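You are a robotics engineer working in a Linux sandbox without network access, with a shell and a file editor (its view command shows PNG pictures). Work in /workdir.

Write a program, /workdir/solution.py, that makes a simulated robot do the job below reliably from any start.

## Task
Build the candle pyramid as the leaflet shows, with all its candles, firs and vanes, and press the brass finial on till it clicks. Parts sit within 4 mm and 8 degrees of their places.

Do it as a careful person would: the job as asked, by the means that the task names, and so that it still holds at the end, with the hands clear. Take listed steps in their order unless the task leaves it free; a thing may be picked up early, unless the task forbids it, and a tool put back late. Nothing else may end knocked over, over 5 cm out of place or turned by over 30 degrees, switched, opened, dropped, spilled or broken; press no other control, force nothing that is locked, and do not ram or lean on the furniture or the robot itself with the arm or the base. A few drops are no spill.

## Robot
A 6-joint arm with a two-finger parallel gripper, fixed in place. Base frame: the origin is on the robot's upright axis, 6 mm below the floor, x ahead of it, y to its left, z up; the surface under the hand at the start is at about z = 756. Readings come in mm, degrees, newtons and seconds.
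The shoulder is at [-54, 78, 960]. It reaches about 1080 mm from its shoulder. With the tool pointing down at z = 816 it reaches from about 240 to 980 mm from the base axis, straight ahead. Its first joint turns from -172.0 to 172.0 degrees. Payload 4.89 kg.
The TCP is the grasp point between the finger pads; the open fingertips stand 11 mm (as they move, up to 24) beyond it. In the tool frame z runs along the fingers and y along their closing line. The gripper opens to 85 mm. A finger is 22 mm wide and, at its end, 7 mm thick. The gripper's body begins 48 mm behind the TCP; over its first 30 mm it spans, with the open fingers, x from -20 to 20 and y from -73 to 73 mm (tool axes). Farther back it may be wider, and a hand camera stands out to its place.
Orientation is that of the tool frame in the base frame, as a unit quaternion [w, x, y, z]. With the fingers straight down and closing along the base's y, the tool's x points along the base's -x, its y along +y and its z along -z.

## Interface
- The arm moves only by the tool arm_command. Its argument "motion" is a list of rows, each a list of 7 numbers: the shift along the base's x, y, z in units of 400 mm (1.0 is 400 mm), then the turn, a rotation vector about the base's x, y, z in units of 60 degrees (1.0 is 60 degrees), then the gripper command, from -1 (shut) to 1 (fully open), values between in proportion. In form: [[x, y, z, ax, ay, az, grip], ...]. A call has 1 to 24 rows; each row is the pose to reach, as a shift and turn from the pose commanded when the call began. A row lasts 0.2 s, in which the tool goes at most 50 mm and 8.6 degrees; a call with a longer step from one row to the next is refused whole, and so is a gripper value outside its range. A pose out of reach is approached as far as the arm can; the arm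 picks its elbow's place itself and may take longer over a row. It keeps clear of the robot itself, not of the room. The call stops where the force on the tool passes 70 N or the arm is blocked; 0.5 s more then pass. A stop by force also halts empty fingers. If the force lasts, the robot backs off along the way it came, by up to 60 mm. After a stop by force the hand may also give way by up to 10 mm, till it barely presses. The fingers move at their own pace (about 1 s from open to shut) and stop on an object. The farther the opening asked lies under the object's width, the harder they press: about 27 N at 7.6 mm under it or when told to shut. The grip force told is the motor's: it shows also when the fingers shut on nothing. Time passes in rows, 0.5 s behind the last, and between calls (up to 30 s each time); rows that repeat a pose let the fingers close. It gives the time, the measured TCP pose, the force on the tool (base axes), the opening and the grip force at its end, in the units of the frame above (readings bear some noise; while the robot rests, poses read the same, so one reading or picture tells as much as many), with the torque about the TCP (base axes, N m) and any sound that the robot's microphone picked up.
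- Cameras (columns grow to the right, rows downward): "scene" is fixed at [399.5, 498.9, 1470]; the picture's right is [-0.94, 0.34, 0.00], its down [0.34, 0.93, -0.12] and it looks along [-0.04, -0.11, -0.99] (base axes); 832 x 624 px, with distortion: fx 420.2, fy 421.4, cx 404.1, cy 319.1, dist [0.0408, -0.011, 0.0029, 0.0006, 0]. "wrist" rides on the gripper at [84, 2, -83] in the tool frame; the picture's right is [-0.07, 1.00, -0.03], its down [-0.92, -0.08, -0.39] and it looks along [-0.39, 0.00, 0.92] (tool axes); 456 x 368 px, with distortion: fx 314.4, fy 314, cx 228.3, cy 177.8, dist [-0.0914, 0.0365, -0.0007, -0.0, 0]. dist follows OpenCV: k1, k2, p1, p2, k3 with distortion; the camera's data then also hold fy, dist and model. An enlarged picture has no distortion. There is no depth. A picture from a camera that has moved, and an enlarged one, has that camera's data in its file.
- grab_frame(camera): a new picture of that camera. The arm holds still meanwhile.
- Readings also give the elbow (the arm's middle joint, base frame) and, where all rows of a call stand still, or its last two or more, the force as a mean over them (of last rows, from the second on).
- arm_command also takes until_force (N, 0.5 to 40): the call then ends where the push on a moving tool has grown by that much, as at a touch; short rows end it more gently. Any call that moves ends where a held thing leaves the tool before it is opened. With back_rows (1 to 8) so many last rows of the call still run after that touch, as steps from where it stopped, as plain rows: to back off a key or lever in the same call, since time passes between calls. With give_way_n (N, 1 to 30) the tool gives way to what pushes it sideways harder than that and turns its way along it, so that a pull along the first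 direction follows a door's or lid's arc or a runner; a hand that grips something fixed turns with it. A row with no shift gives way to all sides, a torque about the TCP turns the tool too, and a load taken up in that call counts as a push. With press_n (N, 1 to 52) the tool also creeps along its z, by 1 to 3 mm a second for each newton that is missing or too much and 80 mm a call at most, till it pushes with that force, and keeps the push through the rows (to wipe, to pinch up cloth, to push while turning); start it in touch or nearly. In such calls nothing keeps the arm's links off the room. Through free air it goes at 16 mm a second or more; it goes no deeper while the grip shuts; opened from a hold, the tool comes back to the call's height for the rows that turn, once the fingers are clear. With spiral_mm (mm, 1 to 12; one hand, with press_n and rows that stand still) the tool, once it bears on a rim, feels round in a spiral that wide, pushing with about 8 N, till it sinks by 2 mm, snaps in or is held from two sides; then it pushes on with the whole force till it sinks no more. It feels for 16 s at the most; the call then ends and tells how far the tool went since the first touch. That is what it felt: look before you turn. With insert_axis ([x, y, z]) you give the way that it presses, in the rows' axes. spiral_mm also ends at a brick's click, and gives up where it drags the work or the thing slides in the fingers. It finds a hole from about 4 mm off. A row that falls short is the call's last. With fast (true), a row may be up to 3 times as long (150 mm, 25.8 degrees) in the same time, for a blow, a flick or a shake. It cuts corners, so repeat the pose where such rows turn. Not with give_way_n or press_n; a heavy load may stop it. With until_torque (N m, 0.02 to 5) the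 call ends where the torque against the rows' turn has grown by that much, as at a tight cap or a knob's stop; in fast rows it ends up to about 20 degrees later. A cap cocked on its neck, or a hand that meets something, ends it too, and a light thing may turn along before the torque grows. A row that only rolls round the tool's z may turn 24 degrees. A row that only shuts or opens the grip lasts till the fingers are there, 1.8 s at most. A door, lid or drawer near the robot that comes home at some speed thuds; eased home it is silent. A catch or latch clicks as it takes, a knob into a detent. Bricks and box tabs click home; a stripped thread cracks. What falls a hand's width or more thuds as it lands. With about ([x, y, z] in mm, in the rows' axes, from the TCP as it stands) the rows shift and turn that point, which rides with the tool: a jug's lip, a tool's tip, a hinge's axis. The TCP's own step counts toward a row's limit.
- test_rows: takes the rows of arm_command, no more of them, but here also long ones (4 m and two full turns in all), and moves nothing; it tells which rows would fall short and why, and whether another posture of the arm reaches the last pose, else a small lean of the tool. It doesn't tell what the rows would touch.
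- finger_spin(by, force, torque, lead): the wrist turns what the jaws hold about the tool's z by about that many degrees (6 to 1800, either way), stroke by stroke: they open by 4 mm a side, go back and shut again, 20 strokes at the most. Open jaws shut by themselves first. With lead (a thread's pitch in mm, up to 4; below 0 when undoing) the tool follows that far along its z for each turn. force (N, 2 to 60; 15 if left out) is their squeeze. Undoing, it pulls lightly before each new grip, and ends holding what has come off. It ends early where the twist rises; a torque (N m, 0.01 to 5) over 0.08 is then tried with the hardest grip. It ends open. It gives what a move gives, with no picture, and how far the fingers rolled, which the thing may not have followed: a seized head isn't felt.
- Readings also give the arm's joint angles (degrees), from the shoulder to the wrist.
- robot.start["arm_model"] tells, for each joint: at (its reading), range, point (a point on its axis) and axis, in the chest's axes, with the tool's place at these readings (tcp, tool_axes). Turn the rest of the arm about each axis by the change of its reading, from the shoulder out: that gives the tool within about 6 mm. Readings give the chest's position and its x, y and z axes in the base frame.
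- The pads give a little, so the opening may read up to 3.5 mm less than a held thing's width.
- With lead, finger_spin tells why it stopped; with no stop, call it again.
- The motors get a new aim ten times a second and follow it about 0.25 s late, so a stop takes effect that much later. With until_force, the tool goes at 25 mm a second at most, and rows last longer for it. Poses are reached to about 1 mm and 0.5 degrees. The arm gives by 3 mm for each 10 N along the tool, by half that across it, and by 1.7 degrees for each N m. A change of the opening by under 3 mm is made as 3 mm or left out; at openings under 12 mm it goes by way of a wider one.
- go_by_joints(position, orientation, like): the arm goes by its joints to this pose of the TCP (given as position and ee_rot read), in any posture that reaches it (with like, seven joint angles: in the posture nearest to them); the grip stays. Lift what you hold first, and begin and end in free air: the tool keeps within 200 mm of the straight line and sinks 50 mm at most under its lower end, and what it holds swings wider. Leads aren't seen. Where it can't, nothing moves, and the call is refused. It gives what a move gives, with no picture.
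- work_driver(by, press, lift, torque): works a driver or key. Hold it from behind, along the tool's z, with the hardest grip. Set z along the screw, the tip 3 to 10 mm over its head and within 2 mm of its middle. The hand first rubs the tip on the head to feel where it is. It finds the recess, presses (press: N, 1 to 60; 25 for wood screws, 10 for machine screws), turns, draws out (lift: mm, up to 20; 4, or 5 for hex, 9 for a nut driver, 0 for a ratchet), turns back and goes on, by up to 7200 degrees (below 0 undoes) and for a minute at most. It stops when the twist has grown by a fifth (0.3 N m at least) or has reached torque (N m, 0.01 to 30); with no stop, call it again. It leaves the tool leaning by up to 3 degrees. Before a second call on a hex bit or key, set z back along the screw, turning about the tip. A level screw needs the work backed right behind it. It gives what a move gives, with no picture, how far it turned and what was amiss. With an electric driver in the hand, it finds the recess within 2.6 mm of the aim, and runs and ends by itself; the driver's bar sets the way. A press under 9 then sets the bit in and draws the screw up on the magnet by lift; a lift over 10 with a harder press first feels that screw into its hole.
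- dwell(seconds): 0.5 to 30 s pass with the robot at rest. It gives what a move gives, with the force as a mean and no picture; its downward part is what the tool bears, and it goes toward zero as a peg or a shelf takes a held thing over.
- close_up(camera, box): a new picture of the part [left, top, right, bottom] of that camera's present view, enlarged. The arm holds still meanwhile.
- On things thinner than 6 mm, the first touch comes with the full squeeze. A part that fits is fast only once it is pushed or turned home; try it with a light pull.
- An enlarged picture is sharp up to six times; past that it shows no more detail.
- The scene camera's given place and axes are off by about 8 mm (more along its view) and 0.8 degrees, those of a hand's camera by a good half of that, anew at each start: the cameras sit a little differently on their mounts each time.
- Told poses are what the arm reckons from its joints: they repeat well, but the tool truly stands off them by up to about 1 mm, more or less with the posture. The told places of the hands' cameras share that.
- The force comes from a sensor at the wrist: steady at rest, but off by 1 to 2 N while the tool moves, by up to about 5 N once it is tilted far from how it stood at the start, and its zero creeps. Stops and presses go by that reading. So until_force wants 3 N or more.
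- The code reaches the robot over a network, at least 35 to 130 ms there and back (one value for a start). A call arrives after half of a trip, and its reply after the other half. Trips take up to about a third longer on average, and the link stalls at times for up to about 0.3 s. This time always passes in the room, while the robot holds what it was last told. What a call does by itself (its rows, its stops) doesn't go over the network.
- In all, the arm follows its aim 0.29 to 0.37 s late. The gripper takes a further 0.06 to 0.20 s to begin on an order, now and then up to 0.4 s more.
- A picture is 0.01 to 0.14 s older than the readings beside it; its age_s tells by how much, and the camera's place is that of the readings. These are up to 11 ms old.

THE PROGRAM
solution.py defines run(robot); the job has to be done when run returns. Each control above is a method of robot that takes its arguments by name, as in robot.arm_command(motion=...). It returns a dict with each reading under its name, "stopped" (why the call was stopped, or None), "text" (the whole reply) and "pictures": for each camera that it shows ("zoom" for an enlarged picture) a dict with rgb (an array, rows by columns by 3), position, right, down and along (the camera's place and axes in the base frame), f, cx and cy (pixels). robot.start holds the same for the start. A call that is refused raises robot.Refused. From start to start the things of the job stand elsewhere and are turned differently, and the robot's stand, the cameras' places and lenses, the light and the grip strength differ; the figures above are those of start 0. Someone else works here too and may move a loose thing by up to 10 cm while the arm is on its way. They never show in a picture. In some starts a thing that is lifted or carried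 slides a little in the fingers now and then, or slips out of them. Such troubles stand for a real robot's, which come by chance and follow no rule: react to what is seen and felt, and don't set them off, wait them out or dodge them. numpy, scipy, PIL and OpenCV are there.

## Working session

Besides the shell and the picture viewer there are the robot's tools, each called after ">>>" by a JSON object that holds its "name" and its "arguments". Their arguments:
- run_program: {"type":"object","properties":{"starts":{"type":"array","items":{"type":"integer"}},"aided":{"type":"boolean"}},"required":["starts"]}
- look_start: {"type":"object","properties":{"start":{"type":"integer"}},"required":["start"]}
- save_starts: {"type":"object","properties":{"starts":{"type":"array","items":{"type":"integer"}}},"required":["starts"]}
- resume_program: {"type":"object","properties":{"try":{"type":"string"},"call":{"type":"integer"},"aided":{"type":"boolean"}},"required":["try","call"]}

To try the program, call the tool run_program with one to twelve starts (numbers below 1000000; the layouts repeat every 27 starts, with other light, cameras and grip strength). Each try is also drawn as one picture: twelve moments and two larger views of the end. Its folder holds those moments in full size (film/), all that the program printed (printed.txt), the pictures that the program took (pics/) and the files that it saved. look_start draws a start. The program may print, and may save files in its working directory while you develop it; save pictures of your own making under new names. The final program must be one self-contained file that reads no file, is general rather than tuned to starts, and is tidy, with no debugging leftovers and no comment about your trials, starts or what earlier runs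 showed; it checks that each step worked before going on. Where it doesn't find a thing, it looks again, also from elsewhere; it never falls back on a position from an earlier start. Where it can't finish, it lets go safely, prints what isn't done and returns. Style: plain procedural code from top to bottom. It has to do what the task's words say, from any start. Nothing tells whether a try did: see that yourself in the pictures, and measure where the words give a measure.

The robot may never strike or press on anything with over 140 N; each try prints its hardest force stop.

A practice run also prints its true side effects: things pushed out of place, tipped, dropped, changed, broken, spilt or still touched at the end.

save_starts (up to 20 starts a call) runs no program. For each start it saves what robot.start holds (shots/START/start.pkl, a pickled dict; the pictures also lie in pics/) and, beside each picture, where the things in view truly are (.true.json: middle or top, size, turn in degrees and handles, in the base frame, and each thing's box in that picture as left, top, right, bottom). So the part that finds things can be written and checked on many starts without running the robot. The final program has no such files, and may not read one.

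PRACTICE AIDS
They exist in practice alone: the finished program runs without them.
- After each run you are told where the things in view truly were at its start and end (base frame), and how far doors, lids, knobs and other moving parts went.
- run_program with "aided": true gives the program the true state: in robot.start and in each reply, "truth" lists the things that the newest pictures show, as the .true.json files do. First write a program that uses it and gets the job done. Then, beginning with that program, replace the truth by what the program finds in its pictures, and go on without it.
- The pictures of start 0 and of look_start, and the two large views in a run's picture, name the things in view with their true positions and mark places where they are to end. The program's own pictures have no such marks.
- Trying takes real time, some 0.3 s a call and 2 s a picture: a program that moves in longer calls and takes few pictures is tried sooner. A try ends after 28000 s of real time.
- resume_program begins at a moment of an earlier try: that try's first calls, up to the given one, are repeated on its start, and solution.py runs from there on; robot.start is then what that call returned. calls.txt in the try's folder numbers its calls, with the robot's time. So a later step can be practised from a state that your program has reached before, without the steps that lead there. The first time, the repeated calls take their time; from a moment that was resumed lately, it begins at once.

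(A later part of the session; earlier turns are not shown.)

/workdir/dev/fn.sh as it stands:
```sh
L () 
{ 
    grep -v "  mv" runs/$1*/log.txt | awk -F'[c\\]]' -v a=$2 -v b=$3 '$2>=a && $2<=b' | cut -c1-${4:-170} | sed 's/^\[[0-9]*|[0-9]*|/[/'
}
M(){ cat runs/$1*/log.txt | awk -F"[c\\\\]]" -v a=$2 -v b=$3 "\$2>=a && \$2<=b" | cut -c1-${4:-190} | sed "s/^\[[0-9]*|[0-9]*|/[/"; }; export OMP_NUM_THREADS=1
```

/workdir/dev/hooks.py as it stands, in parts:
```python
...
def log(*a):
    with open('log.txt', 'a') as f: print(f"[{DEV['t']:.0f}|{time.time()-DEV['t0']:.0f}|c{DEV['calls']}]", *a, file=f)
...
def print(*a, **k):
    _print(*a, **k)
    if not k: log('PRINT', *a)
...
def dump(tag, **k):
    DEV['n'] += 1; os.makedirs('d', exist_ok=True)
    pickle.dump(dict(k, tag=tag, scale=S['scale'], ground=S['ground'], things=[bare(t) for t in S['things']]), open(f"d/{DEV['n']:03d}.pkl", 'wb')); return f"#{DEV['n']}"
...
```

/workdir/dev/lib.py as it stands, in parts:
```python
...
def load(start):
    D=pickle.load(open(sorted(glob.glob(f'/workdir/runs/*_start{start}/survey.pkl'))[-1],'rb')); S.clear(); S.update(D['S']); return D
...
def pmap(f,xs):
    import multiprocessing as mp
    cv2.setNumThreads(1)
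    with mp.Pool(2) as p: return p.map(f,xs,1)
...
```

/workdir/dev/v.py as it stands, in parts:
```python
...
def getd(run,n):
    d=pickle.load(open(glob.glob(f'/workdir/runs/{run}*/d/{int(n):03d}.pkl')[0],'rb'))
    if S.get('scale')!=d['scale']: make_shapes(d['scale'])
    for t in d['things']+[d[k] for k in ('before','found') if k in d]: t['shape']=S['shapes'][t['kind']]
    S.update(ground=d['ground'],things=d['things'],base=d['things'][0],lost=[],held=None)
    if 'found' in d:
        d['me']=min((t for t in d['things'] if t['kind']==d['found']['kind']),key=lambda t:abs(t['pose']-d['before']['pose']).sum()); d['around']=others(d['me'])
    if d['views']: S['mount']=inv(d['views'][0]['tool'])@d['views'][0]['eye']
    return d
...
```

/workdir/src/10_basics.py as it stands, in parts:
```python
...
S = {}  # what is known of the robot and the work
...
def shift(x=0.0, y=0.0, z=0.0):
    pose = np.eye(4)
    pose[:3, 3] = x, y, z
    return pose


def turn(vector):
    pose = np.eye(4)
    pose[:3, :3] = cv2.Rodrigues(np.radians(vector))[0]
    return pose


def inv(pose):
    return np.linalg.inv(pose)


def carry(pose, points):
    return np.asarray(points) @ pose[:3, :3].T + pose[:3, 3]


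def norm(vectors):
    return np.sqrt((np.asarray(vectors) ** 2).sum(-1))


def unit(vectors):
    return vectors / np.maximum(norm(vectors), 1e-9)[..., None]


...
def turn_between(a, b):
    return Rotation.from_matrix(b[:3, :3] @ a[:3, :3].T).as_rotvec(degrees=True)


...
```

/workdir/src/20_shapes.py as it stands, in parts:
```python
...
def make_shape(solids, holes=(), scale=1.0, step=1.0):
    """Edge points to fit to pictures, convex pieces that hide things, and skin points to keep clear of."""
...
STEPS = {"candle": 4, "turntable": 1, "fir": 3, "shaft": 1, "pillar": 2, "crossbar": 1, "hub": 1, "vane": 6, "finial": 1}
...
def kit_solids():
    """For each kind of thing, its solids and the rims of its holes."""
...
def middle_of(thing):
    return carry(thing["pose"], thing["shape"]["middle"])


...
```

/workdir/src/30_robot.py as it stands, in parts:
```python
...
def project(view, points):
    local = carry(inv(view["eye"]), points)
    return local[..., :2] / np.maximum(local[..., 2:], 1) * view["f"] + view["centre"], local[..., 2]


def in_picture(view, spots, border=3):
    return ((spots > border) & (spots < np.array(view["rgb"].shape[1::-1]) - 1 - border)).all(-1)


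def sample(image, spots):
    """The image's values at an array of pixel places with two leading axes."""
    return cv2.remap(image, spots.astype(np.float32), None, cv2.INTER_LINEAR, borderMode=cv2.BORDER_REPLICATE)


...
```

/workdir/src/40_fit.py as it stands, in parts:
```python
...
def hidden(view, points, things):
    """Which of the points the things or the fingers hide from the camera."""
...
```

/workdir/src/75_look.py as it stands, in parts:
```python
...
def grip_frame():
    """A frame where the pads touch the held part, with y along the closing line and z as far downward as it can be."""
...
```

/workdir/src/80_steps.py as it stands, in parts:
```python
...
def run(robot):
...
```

View /workdir/dev/a.png

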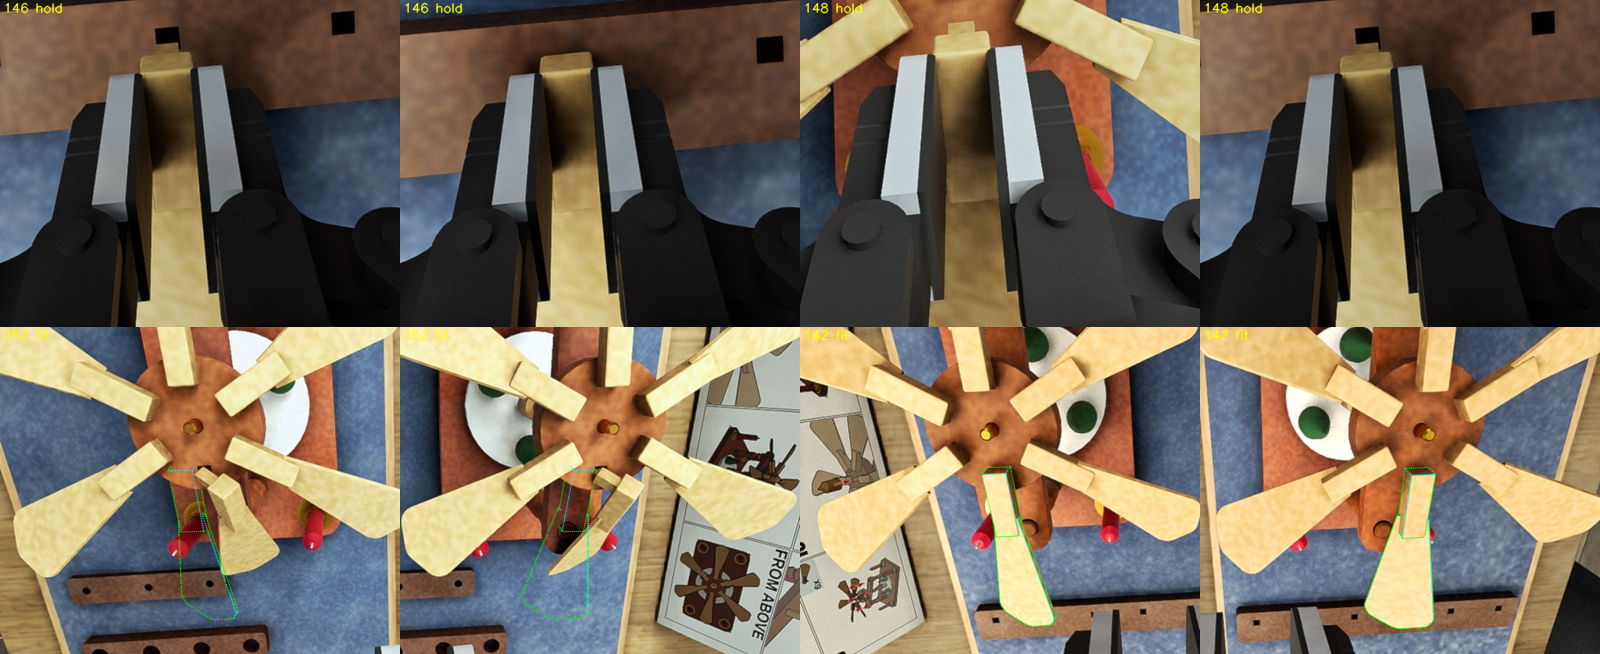

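```bash
cd /workdir && . dev/fn.sh; grep SLID runs/019*/log.txt | sed 's/runs.019_start//; s/.log.txt:\[[0-9]*|[0-9]*|/ /; s/| slid.*SLID/| SLID/' | cut -c1-190; python3 dev/v.py 019_start193 6 300 129r 135r 147r 019_start199 135r 141r 144r 171r 019_start202 127r 019_start214 139r 140r
```

```text
193 c477] #68 hold d[-0.28 -0.02 -0.26] r[ 0.2 -0.1 -0.4] s0.61 g-0.07 | SLID d[-0.17 -0.02 -0.83] r[ 0.2 -0.  -0. ] s0.69 g0.14
193 c822] #129 hold d[ 0.12 -0.53  0.33] r[-0.8  0.3  0.6] s0.41 g-0.05 | SLID d[-0.83 -0.05  2.31] r[-0.7  0.7  0.4] s0.61 g0.19
193 c860] #135 hold d[-0.06 -0.35 -0.18] r[ 0.2 -0.2 -0.1] s0.45 g-0.19 | SLID d[ 1.36  0.19 -8.03] r[ -0.2 -26.6   0.1] s0.61 g0.33
193 c935] #147 hold d[-0.03  0.01 -0.05] r[ 0.9 -0.   0.5] s0.40 g-0.11 | SLID d[-0.68 -0.41 -0.38] r[ 2.2 -0.   1.8] s0.53 g0.14
193 c974] #153 hold d[-0.15 -1.36 -0.27] r[-1.3 -0.2  2.8] s0.38 g-0.19 | SLID d[-0.98 -2.25  0.64] r[-3.6  0.8  3.7] s0.55 g0.06
193 c1020] #161 hold d[-0.21  0.14 -0.27] r[-0.1 -0.  -0.2] s0.43 g-0.12 | SLID d[-0.89  0.35 -0.27] r[-1.  -1.1 -0.6] s0.57 g0.31
193 c1108] #177 hold d[ 1.1  -0.63 -1.29] r[-2.4 -0.3  1.5] s0.59 | SLID d[ 1.05 -0.21 -1.24] r[-15.   -0.8  -4.3] s0.70
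197 c190] #22 hold d[-0.01 -0.09 -0.06] r[-0.2  0.1  0.1] s0.31 g0.31 | SLID d[-12.37  -0.17   5.25] r[  0.1 -11.3   0.1] s0.82 g0.82
197 c196] #24 hold d[ 0.05 -0.07  0.09] r[ 0.8 -0.1 -0. ] s0.23 g-0.44 | SLID d[11.65  0.23 -4.15] r[-0.  12.   0.1] s0.79 g0.51
197 c1012] #166 hold d[-0.16  1.66 -0.17] r[ 1.  -0.1 -1.4] s0.45 g-0.08 | SLID d[-2.57  2.    1.29] r[ 0.1 -0.3 -1.6] s0.74 g0.37
197 c1372] #225 hold d[0.23 1.22 0.4 ] r[-0.   0.1 -0.9] s0.44 g-0.12 | SLID d[ 1.15  1.12 -0.68] r[ 0.6 -2.  -0.7] s0.69 g0.33
198 c316] #45 hold d[0.66 0.29 0.77] r[-0.2 -1.1  0.2] s0.37 g0.05 | SLID d[1.48 0.21 0.82] r[0.1 0.1 0.1] s0.77 g0.52
199 c101] #9 hold d[-0.39 -0.26 -0.49] r[-0.  -0.4  1.1] s0.56 g-0.09 | SLID d[-0.94 -0.25 -0.33] r[-0.   0.1  0. ] s0.69 g0.26
199 c435] #65 hold d[0.57 0.51 0.08] r[-0.3  0.7  0. ] s0.38 g-0.10 | SLID d[0.15 0.48 2.33] r[-0.2  0.2 -0. ] s0.59 g0.31
199 c863] #135 hold d[-0.76 -0.29 -1.35] r[-11.5  -2.5   4.5] s0.26 | SLID d[-1.01 -3.26 -2.44] r[ 9.5 -3.3 -1.6] s0.49
199 c890] #141 hold d[-0.13 -0.39 -0.15] r[-0.5  0.   0.8] s0.45 g-0.04 | SLID d[  3.82   1.22 -11.4 ] r[  0.4 -42.2  -1.8] s0.56 g0.41
199 c914] #144 hold d[ 0.12 -0.04  0.14] r[-0.2  0.   0.2] s0.43 g-0.10 | SLID d[-1.6   0.23  7.3 ] r[-0.5  5.7 -0.2] s0.56 g0.26
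199 c1054] #171 hold d[ 0.14 -0.26  0.31] r[0.1 0.3 0.5] s0.38 g-0.18 | SLID d[-0.67 -0.22  2.76] r[0.1 2.1 0.4] s0.57 g0.18
202 c799] #127 hold d[-0.23  1.09 -0.51] r[-0.  -0.3 -0.8] s0.48 g0.18 | SLID d[ 0.06  0.94 -1.19] r[-0.1 -0.5 -0.6] s0.55 g0.39
209 c770] #124 hold d[-0.05  0.37 -0.04] r[ 0.1  0.  -0.2] s0.33 g-0.11 | SLID d[-1.04 -0.78  0.44] r[-0.5 -0.9  1. ] s0.49 g0.14
209 c891] #146 hold d[ 0.16 -0.3   0.11] r[ 0.3 -0.1  0. ] s0.41 g-0.10 | SLID d[  0.07  -0.39 -11.2 ] r[ -0.1 -17.    0.8] s0.49 g0.31
209 c898] #148 hold d[ 0.08 -0.07  0.06] r[ 0.3 -0.  -0.7] s0.54 g0.12 | SLID d[ 0.42 -0.12 -3.2 ] r[  0.7 -17.6  -0.5] s0.69 g0.52
214 c870] #139 hold d[-0.13  0.1  -0.33] r[-0.2 -0.1 -0.1] s0.49 g-0.00 | SLID d[0.14 0.08 0.31] r[-0.1  3.3 -0. ] s0.62 g0.27
214 c872] #140 hold d[ 0.19 -0.01  0.34] r[-0.1  0.1  0. ] s0.42 g-0.01 | SLID d[-0.81  0.07 -0.04] r[-0.  -4.5 -0.1] s0.62 g0.29
214 c1007] #165 hold d[ 0.1  -0.06  0.04] r[-0.5 -0.1  0.2] s0.45 g-0.05 | SLID d[ 0.64 -0.05  0.41] r[-0.4  2.   0.1] s0.59 g0.27
```

View /workdir/dev/a.png

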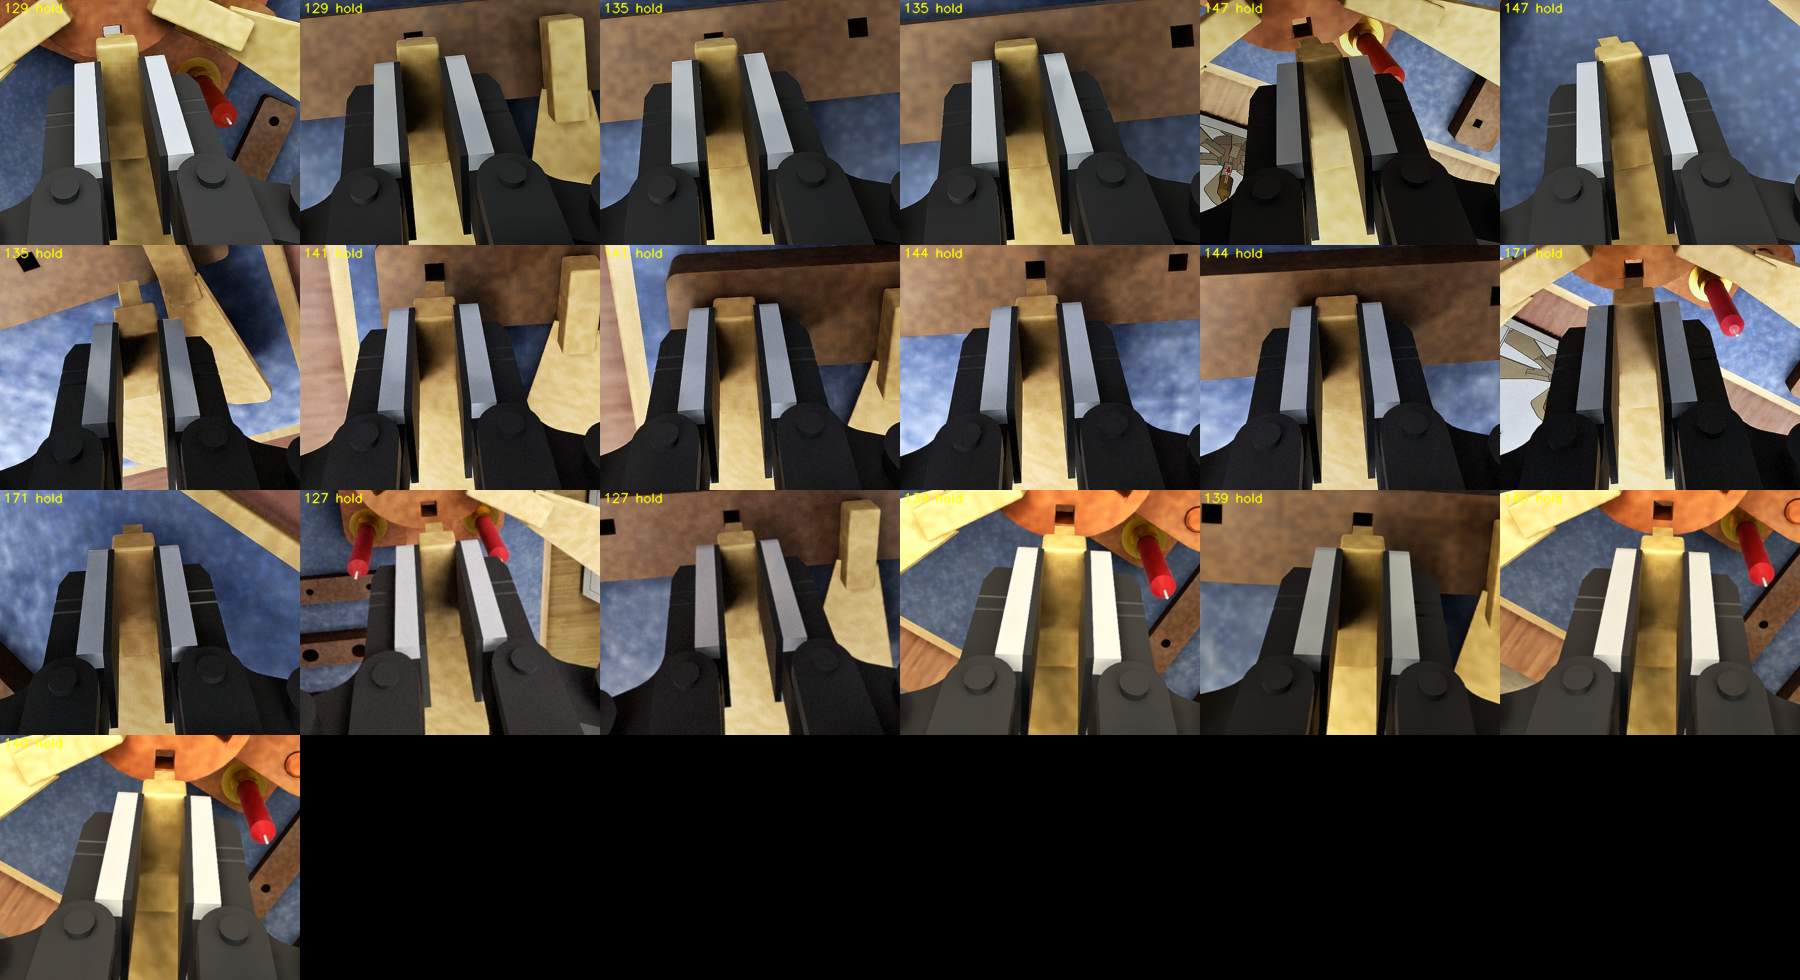

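```bash
cd /workdir && . dev/fn.sh; cat > dev/t_match.py <<'P'
exec(open('/workdir/dev/v.py').read())
@functools.cache
def surface(kind,scale): return make_shape(*kit_solids()[kind], scale, 0.3)["skin"]
def grain(view, sig):
    g=cv2.GaussianBlur(np.log(view['rgb'].sum(-1,dtype=np.float32)+30),(0,0),sig*view['f']/130)
    return cv2.Sobel(g,-1,0,1)/8*view['f']/130
def job(run):
    out=[]
    for k in range(1,len(glob.glob(f'/workdir/runs/{run}*/d/*.pkl'))+1):
        d=getd(run,k)
        if d['tag']!='hold' or len(d['views'])<2: continue
        v,l=d['views']; t=d['before']; P=surface(t['kind'],S['scale']); P=P[np.random.default_rng(0).permutation(len(P))[:6000]]
        W=carry(t['pose'],P); s=project(v,W)[0]; s0=project(l,carry(l['hand']@inv(v['hand']),W))[0]
        ok=in_picture(v,s)&in_picture(l,s0); ok[ok]=~hidden(v,W[ok],[t]); r=[]
        for sig,g0 in ((.25,.02),(.4,.02),(.4,.06)):
            a=np.tanh(sample(grain(v,sig),s[None,ok])[0]/g0); b=np.tanh(sample(grain(l,sig),s0[None,ok])[0]/g0); r.append(np.corrcoef(a,b)[0,1])
        out.append((run[-3:],k,t['kind'],ok.sum(),r,norm(middle_of(d['found'])-middle_of(t)),norm(turn_between(t['pose'],d['found']['pose']))))
    return out
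R=sum(pmap(job,sys.argv[1:]),[]); pickle.dump(R,open('/tmp/R.pkl','wb'))
for kind in STEPS:
    A=np.array([r[4] for r in R if r[2]==kind]); print(kind,len(A),'n',np.median([r[3] for r in R if r[2]==kind]),*[np.percentile(A[:,j],[10,25,50]) for j in range(3)])
for r in R:
    if r[4][1]<.3 or r[5]>1.7 or r[6]>4: print(*r[:4],np.round(r[4],2),'%.1f %.0f'%r[5:],end=' ; ')
P
python3 dev/t_match.py $(ls runs | grep -E "^01[79]_" | grep -v "195\|196")
```

```text
multiprocessing.pool.RemoteTraceback: 
"""
Traceback (most recent call last):
  File "/workdir/dev/t_match.py", line 10, in job
    d=getd(run,k)
  File "<string>", line 9, in getd
ValueError: min() iterable argument is empty
"""

The above exception was the direct cause of the following exception:

Traceback (most recent call last):
  File "/workdir/dev/t_match.py", line 19, in <module>
    R=sum(pmap(job,sys.argv[1:]),[]); pickle.dump(R,open('/tmp/R.pkl','wb'))
          ~~~~^^^^^^^^^^^^^^^^^^
  File "<string>", line 19, in pmap
ValueError: min() iterable argument is empty
```

```bash
cd /workdir && . dev/fn.sh; sed -i "s/key=lambda t:abs(t\['pose'\]-d\['before'\]\['pose'\]).sum())/key=lambda t:abs(t['pose']-d['before']['pose']).sum(),default=d['before'])/" dev/v.py; python3 dev/t_match.py $(ls runs | grep -E "^01[79]_" | grep -v "195\|196") 2>&1 | tail -20; df -h /workdir | tail -1
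```

```text
    return cv2.remap(image, spots.astype(np.float32), None, cv2.INTER_LINEAR, borderMode=cv2.BORDER_REPLICATE)
           ~~~~~~~~~^^^^^^^^^^^^^^^^^^^^^^^^^^^^^^^^^^^^^^^^^^^^^^^^^^^^^^^^^^^^^^^^^^^^^^^^^^^^^^^^^^^^^^^^^^
cv2.error: OpenCV(4.12.0) /io/opencv/modules/imgproc/src/imgwarp.cpp:1703: error: (-215:Assertion failed) !_map1.empty() in function 'remap'

"""

The above exception was the direct cause of the following exception:

Traceback (most recent call last):
  File "/workdir/dev/t_match.py", line 19, in <module>
    R=sum(pmap(job,sys.argv[1:]),[]); pickle.dump(R,open('/tmp/R.pkl','wb'))
          ~~~~^^^^^^^^^^^^^^^^^^
  File "<string>", line 19, in pmap
cv2.error: OpenCV(4.12.0) /io/opencv/modules/imgproc/src/imgwarp.cpp:1703: error: (-215:Assertion failed) !_map1.empty() in function 'remap'

/dev/vda        252G   11G   71G  13% /
```

```bash
cd /workdir && . dev/fn.sh; sed -i "s/; r=\[\]$/; r=[]\n        if ok.sum()<5: print('EMPTY',run,k,in_picture(v,s).sum(),in_picture(l,s0).sum()); continue/" dev/t_match.py; python3 dev/t_match.py $(ls runs | grep -E "^01[79]_" | grep -v "195\|196") 2>&1 | tail -20;  python3 dev/v.py 019_start197 4 400 22 24; L 019_start197 180 210
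```

```text
EMPTY 019_start198 71 0 0
candle 143 n 2095.0 [0.16 0.22 0.29] [0.22 0.3  0.4 ] [0.29 0.39 0.47]
turntable 34 n 1983.5 [0.54 0.62 0.68] [0.7  0.74 0.8 ] [0.81 0.83 0.88]
fir 137 n 1530.0 [0.36 0.43 0.53] [0.51 0.61 0.69] [0.58 0.66 0.74]
shaft 26 n 2371.5 [0.23 0.32 0.49] [0.3  0.36 0.53] [0.34 0.41 0.55]
pillar 52 n 2480.5 [0.42 0.5  0.56] [0.49 0.58 0.63] [0.54 0.63 0.67]
crossbar 26 n 2133.5 [0.55 0.62 0.7 ] [0.61 0.67 0.76] [0.65 0.69 0.79]
hub 26 n 2750.0 [0.52 0.55 0.66] [0.56 0.61 0.71] [0.56 0.64 0.73]
vane 211 n 1138.0 [0.45 0.56 0.7 ] [0.49 0.63 0.77] [0.5  0.65 0.77]
finial 67 n 1088.0 [0.32 0.43 0.49] [0.38 0.52 0.6 ] [0.41 0.57 0.66]
162 6 candle 2138 [0.21 0.28 0.43] 0.5 0 ; 162 10 candle 2217 [0.17 0.23 0.3 ] 0.6 0 ; 162 12 candle 2188 [0.16 0.29 0.36] 0.5 0 ; 162 18 candle 2170 [0.26 0.29 0.34] 0.6 0 ; 162 27 candle 2169 [0.24 0.29 0.44] 0.2 0 ; 165 10 candle 2132 [0.2  0.27 0.35] 0.5 0 ; 165 17 candle 2275 [0.17 0.21 0.24] 0.2 0 ; 171 10 candle 2083 [0.16 0.21 0.29] 0.1 1 ; 174 6 candle 2023 [0.11 0.21 0.33] 0.2 1 ; 174 12 candle 1996 [0.21 0.29 0.37] 0.4 1 ; 174 20 candle 1927 [0.19 0.25 0.37] 0.3 1 ; 174 24 candle 1907 [0.25 0.3  0.38] 0.6 0 ; 180 23 candle 1861 [0.39 0.5  0.49] 2.3 0 ; 180 76 finial 1159 [0.16 0.24 0.28] 1.2 12 ; 180 91 crossbar 2449 [0.06 0.09 0.09] 2.5 1 ; 180 111 vane 1047 [0.25 0.29 0.37] 4.2 3 ; 180 119 vane 1424 [0.35 0.39 0.55] 2.0 2 ; 180 126 vane 1394 [0.17 0.2  0.32] 6.1 3 ; 180 159 finial 1161 [0.15 0.27 0.29] 0.8 1 ; 187 5 candle 2153 [0.12 0.17 0.24] 0.2 1 ; 187 7 candle 2079 [0.12 0.21 0.28] 0.3 0 ; 187 13 candle 2050 [0.08 0.18 0.19] 0.3 0 ; 187 15 candle 2054 [0.08 0.11 0.19] 0.3 1 ; 187 20 candle 2074 [0.08 0.16 0.21] 0.6 0 ; 187 22 candle 2055 [0.13 0.22 0.29] 0.4 1 ; 187 26 candle 1946 [0.09 0.16 0.19]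 0.5 0 ; 187 28 candle 2095 [0.08 0.16 0.24] 0.3 1 ; 189 14 candle 1967 [0.26 0.27 0.23] 0.3 0 ; 189 61 shaft 2200 [0.23 0.26 0.29] 0.3 0 ; 189 150 vane 1372 [0.91 0.95 0.96] 2.0 3 ; 193 129 vane 804 [0.48 0.54 0.66] 2.5 1 ; 193 135 vane 732 [0.86 0.93 0.93] 8.1 27 ; 193 153 vane 800 [0.72 0.83 0.87] 2.5 5 ; 193 155 vane 794 [0.73 0.84 0.87] 1.7 3 ; 194 20 candle 1885 [0.22 0.3  0.35] 0.4 0 ; 197 4 candle 2111 [0.24 0.28 0.31] 0.4 0 ; 197 6 candle 2113 [0.17 0.23 0.29] 0.3 0 ; 197 10 candle 2099 [0.17 0.21 0.29] 0.9 0 ; 197 22 candle 2213 [-0.07 -0.09 -0.09] 13.4 11 ; 197 24 candle 2169 [0.2  0.27 0.3 ] 12.4 12 ; 197 56 shaft 2420 [0.15 0.25 0.28] 0.2 0 ; 197 58 shaft 2395 [0.15 0.2  0.24] 0.5 1 ; 197 166 vane 1096 [0.42 0.49 0.46] 3.5 2 ; 197 225 vane 1297 [0.56 0.61 0.58] 1.7 2 ; 198 11 candle 2174 [0.21 0.25 0.35] 0.2 0 ; 198 45 fir 1593 [0.3  0.39 0.37] 1.7 0 ; 199 3 candle 2166 [0.13 0.21 0.27] 0.9 1 ; 199 9 candle 2270 [0.07 0.17 0.2 ] 1.0 0 ; 199 23 candle 2267 [0.19 0.26 0.34] 0.4 0 ; 199 25 candle 2286 [0.19 0.25 0.37] 0.3 0 ; 199 65 pillar 2431 [0.02 0.1  0.12] 2.4 0 ; 199 141 vane 1018 [0.74 0.82 0.81] 12.1 42 ; 199 144 vane 1030 [0.76 0.85 0.84] 7.5 6 ; 199 171 vane 855 [0.13 0.17 0.24] 2.9 2 ; 200 4 candle 2242 [0.22 0.27 0.37] 0.5 0 ; 202 13 candle 1886 [0.19 0.27 0.38] 0.3 0 ; 202 76 finial 1007 [0.36 0.28 0.29] 0.9 1 ; 209 11 candle 1899 [0.16 0.28 0.4 ] 0.6 0 ; 209 146 vane 1012 [0.75 0.81 0.76] 11.2 17 ; 209 148 vane 682 [0.62 0.64 0.64] 3.2 18 ; 214 4 candle 2195 [0.21 0.29 0.33] 0.6 0 ; 214 140 vane 757 [0.59 0.72 0.74] 0.8 5 ; [c181] #20 fit candle 2 d[-0.34  0.07 -0.31] r[-0.1 -0.1  0.3] s0.80 m0.80 n104 tilt0.2 z-0.2
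[c181] plan candle [231.   7.  38.] cost 6 w 13.1 lean 0 seat 0 tip [-5.2  3.  40.7]
[c184] #21 fit candle 1 d[0. 0. 0.] r[0. 0. 0.] s0.00 m0.00 n0 tilt0.2 z-0.2
[c190] #22 hold d[-0.01 -0.09 -0.06] r[-0.2  0.1  0.1] s0.31 g0.31 | slid d[-12.37  -0.17   5.25] r[  0.1 -11.3   0.1] s0.82 g0.82 SLID d[-12.37  -0.17   5.25] r[
[c194] #23 fit base 2 d[ 0.1  -0.06 -0.21] r[0.  0.  0.1] s0.63 m0.63 n107 tilt0.0 z17.9
[c196] #24 hold d[ 0.05 -0.07  0.09] r[ 0.8 -0.1 -0. ] s0.23 g-0.44 | slid d[11.65  0.23 -4.15] r[-0.  12.   0.1] s0.79 g0.51 SLID d[11.65  0.23 -4.15] r[-0.  12.
[c198] #25 hold d[ 0.13 -0.22  0.07] r[ 0.1  0.2 -0.1] s0.79 g0.02 | slid d[ 0.26 -0.22 -0.04] r[ 0.1  0.2 -0. ] s0.81 g0.03 
```

View /workdir/dev/a.png

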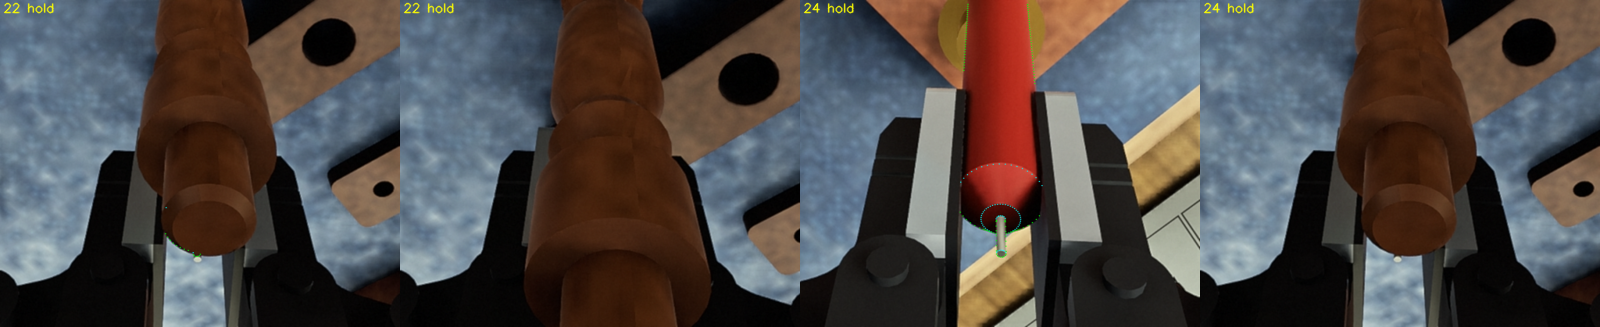

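```bash
cd /workdir && . dev/fn.sh; cat > dev/t_match2.py <<'P'
exec(open('/workdir/dev/t_match.py').read().split('def job')[0])
from scipy.optimize import minimize
def job(a):
    run,k=a.split(':'); d=getd(run,k)
    v,l=d['views']; t=d['before']; P=surface(t['kind'],S['scale']); S.update(held=d['me'],tool=v['hand'],width=v['width']); d['me']['pose']=t['pose']; fr=grip_frame()
    W=carry(t['pose'],P); s0=project(l,carry(l['hand']@inv(v['hand']),W))[0]
    ok=in_picture(l,s0); ok[ok]=~hidden(v,W[ok],[t]); W=carry(inv(fr),W[ok]); s0=s0[ok]
    sig,g0=.3,.02
    a_=np.tanh(sample(grain(l,sig),s0[None])[0]/g0); a_=unit(a_-a_.mean()); G=np.tanh(grain(v,sig)/g0)
    def m(C):
        pts=np.array([carry(fr@shift(x,0,z)@turn(Y*p),W) for x,z,p in C]); b=sample(G,project(v,pts)[0]); return unit(b-b.mean(1,keepdims=True))@a_
    t0=time.time(); res=[]
    for p in np.arange(-9,40,1.5):
        C=[(x,z,p) for x in np.arange(-3,3.1,.6) for z in np.arange(-1.2,12,.6)]; s=m(C); res.append((s.max(),C[s.argmax()]))
    res.sort(reverse=True); out=[]
    for s,c in res[:4]:
        r=minimize(lambda c:-m([c])[0],c,method='Nelder-Mead',options=dict(initial_simplex=np.vstack([c,c+np.eye(3)*.5]),xatol=.03)); out.append(f"{r.x.round(1)} {-r.fun:.2f}")
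    D=inv(fr)@d['found']['pose']@inv(t['pose'])@fr
    return f"{a[-7:]} n{len(W)} still {m([(0,0,0)])[0]:.2f} | "+' '.join(out)+f" | edge {D[0,3]:.1f} {D[2,3]:.1f} {np.degrees(np.arcsin(D[0,2])):.1f} t{time.time()-t0:.1f}"
R=pickle.load(open('/tmp/R.pkl','rb'))
A=[glob.glob(f'/workdir/runs/01[79]_start{r[0]}')[0].split('/')[-1]+f':{r[1]}' for r in R if r[2]=='vane' and r[4][1]<.5]
print('\n'.join(pmap(job,sys.argv[1:] or A)))
P
python3 dev/t_match2.py
```

```text
165:127 n1916 still 0.43 | [-1.   0.3 -0.3] 0.75 [-1.   0.4 -0.4] 0.75 [-1.   0.4 -0.4] 0.75 [-1.   0.3 -0.3] 0.75 | edge -0.2 -0.3 -0.3 t1.0
165:134 n1444 still 0.44 | [-1.3  5.9 -4.6] 0.63 [-1.5  6.7 -5.4] 0.62 [-1.5  4.7 -2.9] 0.63 [-1.8  8.8 -7.6] 0.62 | edge 0.1 0.1 -0.0 t0.8
174:123 n2383 still 0.41 | [-3.3  3.6 -1.6] 0.54 [-3.   3.2 -1.4] 0.54 [-3.3  3.6 -1.6] 0.54 [-3.3  3.6 -1.6] 0.54 | edge -0.1 -0.2 -0.3 t1.2
180:111 n1559 still 0.26 | [0.6 1.5 3.6] 0.66 [0.6 1.5 3.6] 0.66 [0.5 1.6 3.6] 0.66 [0.5 1.6 3.5] 0.66 | edge 0.3 2.2 2.8 t0.7
180:119 n2150 still 0.39 | [-1.4  2.4  1.8] 0.80 [-1.5  2.4  1.8] 0.80 [-1.4  2.4  1.8] 0.80 [-1.5  2.4  1.8] 0.80 | edge -0.0 0.6 1.8 t1.1
180:126 n2101 still 0.17 | [0.8 0.1 2.3] 0.63 [0.2 0.9 2. ] 0.63 [-1.9  3.2  1.4] 0.60 [-1.9  3.2  1.3] 0.60 | edge -1.8 3.8 2.7 t0.9
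187:113 n1278 still 0.41 | [-2.5  3.1 -2.3] 0.47 [-2.8  3.4 -2.5] 0.47 [-2.4  2.9 -2.2] 0.47 [-2.7  3.3 -2.4] 0.47 | edge -0.0 -0.1 -0.0 t0.7
187:127 n975 still 0.27 | [ 1.3 -0.6  1.3] 0.38 [-1.3  2.5 -0.3] 0.37 [-1.1  2.1 -0.3] 0.37 [-1.3  2.4 -0.4] 0.37 | edge 0.2 0.2 0.1 t0.5
187:148 n1043 still 0.37 | [-3.1  8.  -6.5] 0.57 [-3.2  8.1 -6.6] 0.57 [-3.3  8.5 -7.2] 0.57 [-3.1  8.  -6.4] 0.57 | edge -0.0 -0.0 0.1 t0.5
193:147 n1248 still 0.31 | [-2.4  3.5 -2.2] 0.52 [-2.4  3.5 -2.4] 0.52 [-0.7  0.1 -0.2] 0.49 [-2.4  3.6 -2.3] 0.52 | edge -0.8 -0.2 0.0 t0.7
193:195 n1081 still 0.51 | [-0.6  1.2  0.2] 0.53 [0.1 0.  0.6] 0.52 [-0.6  1.1  0.2] 0.53 [-0.6  1.2  0.2] 0.53 | edge 0.1 0.2 0.0 t0.5
194:153 n1652 still 0.51 | [-3.2  4.3 -2. ] 0.58 [-3.2  4.3 -2.1] 0.58 [-2.2  1.6 -0. ] 0.55 [-3.7  5.  -2.5] 0.58 | edge -0.1 -0.1 0.0 t0.8
197:150 n1985 still 0.45 | [-2.7  5.7 -3. ] 0.50 [-2.5  5.1 -2.6] 0.50 [ 4.1 -6.9  2.2] 0.52 [-2.5  5.2 -2.6] 0.50 | edge -0.1 -0.1 -0.2 t0.9
197:166 n1514 still 0.47 | [-1.   0.7  2.3] 0.71 [-1.   0.6  2.5] 0.71 [-1.   0.6  2.4] 0.71 [-1.   0.7  2.4] 0.71 | edge -1.5 2.5 -0.3 t0.8
199:117 n1444 still 0.48 | [-1.3  2.3 -0.9] 0.62 [-1.2  2.3 -0.8] 0.62 [-1.2  2.3 -0.9] 0.62 [-1.2  2.3 -0.9] 0.62 | edge 0.1 0.2 -0.1 t0.7
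199:165 n2013 still 0.37 | [ 0.2 -0.7 -0. ] 0.68 [-0.  -0.6 -0.1] 0.68 [-0.5 -0.1 -0.2] 0.68 [-0.  -0.5 -0.1] 0.68 | edge -0.0 -0.1 -0.2 t1.0
199:171 n1206 still 0.14 | [-1.7  3.6  1.5] 0.43 [-3.6  7.  -0.3] 0.42 [-1.3  2.9  1.8] 0.43 [-3.6  7.  -0.3] 0.42 | edge -0.4 1.5 2.1 t0.6
199:179 n1231 still 0.47 | [ 0.2 -0.2  0.3] 0.49 [ 0.2 -0.3  0.3] 0.49 [ 0.2 -0.3  0.3] 0.49 [-3.   6.2 -3.2] 0.40 | edge 0.1 0.0 0.1 t0.7
209:124 n1318 still 0.38 | [-1.3  1.7 -1. ] 0.50 [-1.3  1.6 -1. ] 0.50 [-1.3  1.7 -1. ] 0.50 [-0.2 -0.6  0.4] 0.49 | edge -0.9 1.2 -0.9 t0.7
209:132 n1731 still 0.47 | [-1.4  2.7 -0.9] 0.71 [-1.4  2.7 -0.9] 0.71 [-1.3  2.6 -0.9] 0.71 [-1.4  2.7 -0.9] 0.71 | edge 0.2 0.2 0.3 t0.8
214:115 n1166 still 0.47 | [-2.5  3.6 -2.1] 0.55 [-2.4  3.6 -2.1] 0.55 [-1.   1.9 -1.3] 0.53 [-0.9  1.8 -1.3] 0.53 | edge 0.1 0.1 0.2 t0.6
214:131 n1290 still 0.39 | [-2.2  3.4 -1.3] 0.45 [-2.2  3.4 -1.4] 0.45 [-1.4  2.3 -0.8] 0.45 [-2.2  3.4 -1.4] 0.45 | edge 0.1 0.1 -0.0 t0.7
214:139 n1032 still 0.45 | [-1.2  1.1 -1.1] 0.68 [-1.1  0.7 -1.1] 0.68 [-1.1  0.8 -1.2] 0.68 [-1.1  0.7 -1.1] 0.68 | edge -0.2 -1.7 3.3 t0.5
214:149 n976 still 0.41 | [-0.6 -0.2 -0. ] 0.63 [-0.5 -0.4  0.1] 0.63 [-0.4 -0.7  0.2] 0.63 [-0.6 -0.3  0. ] 0.63 | edge -0.3 -0.2 0.0 t0.5
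```

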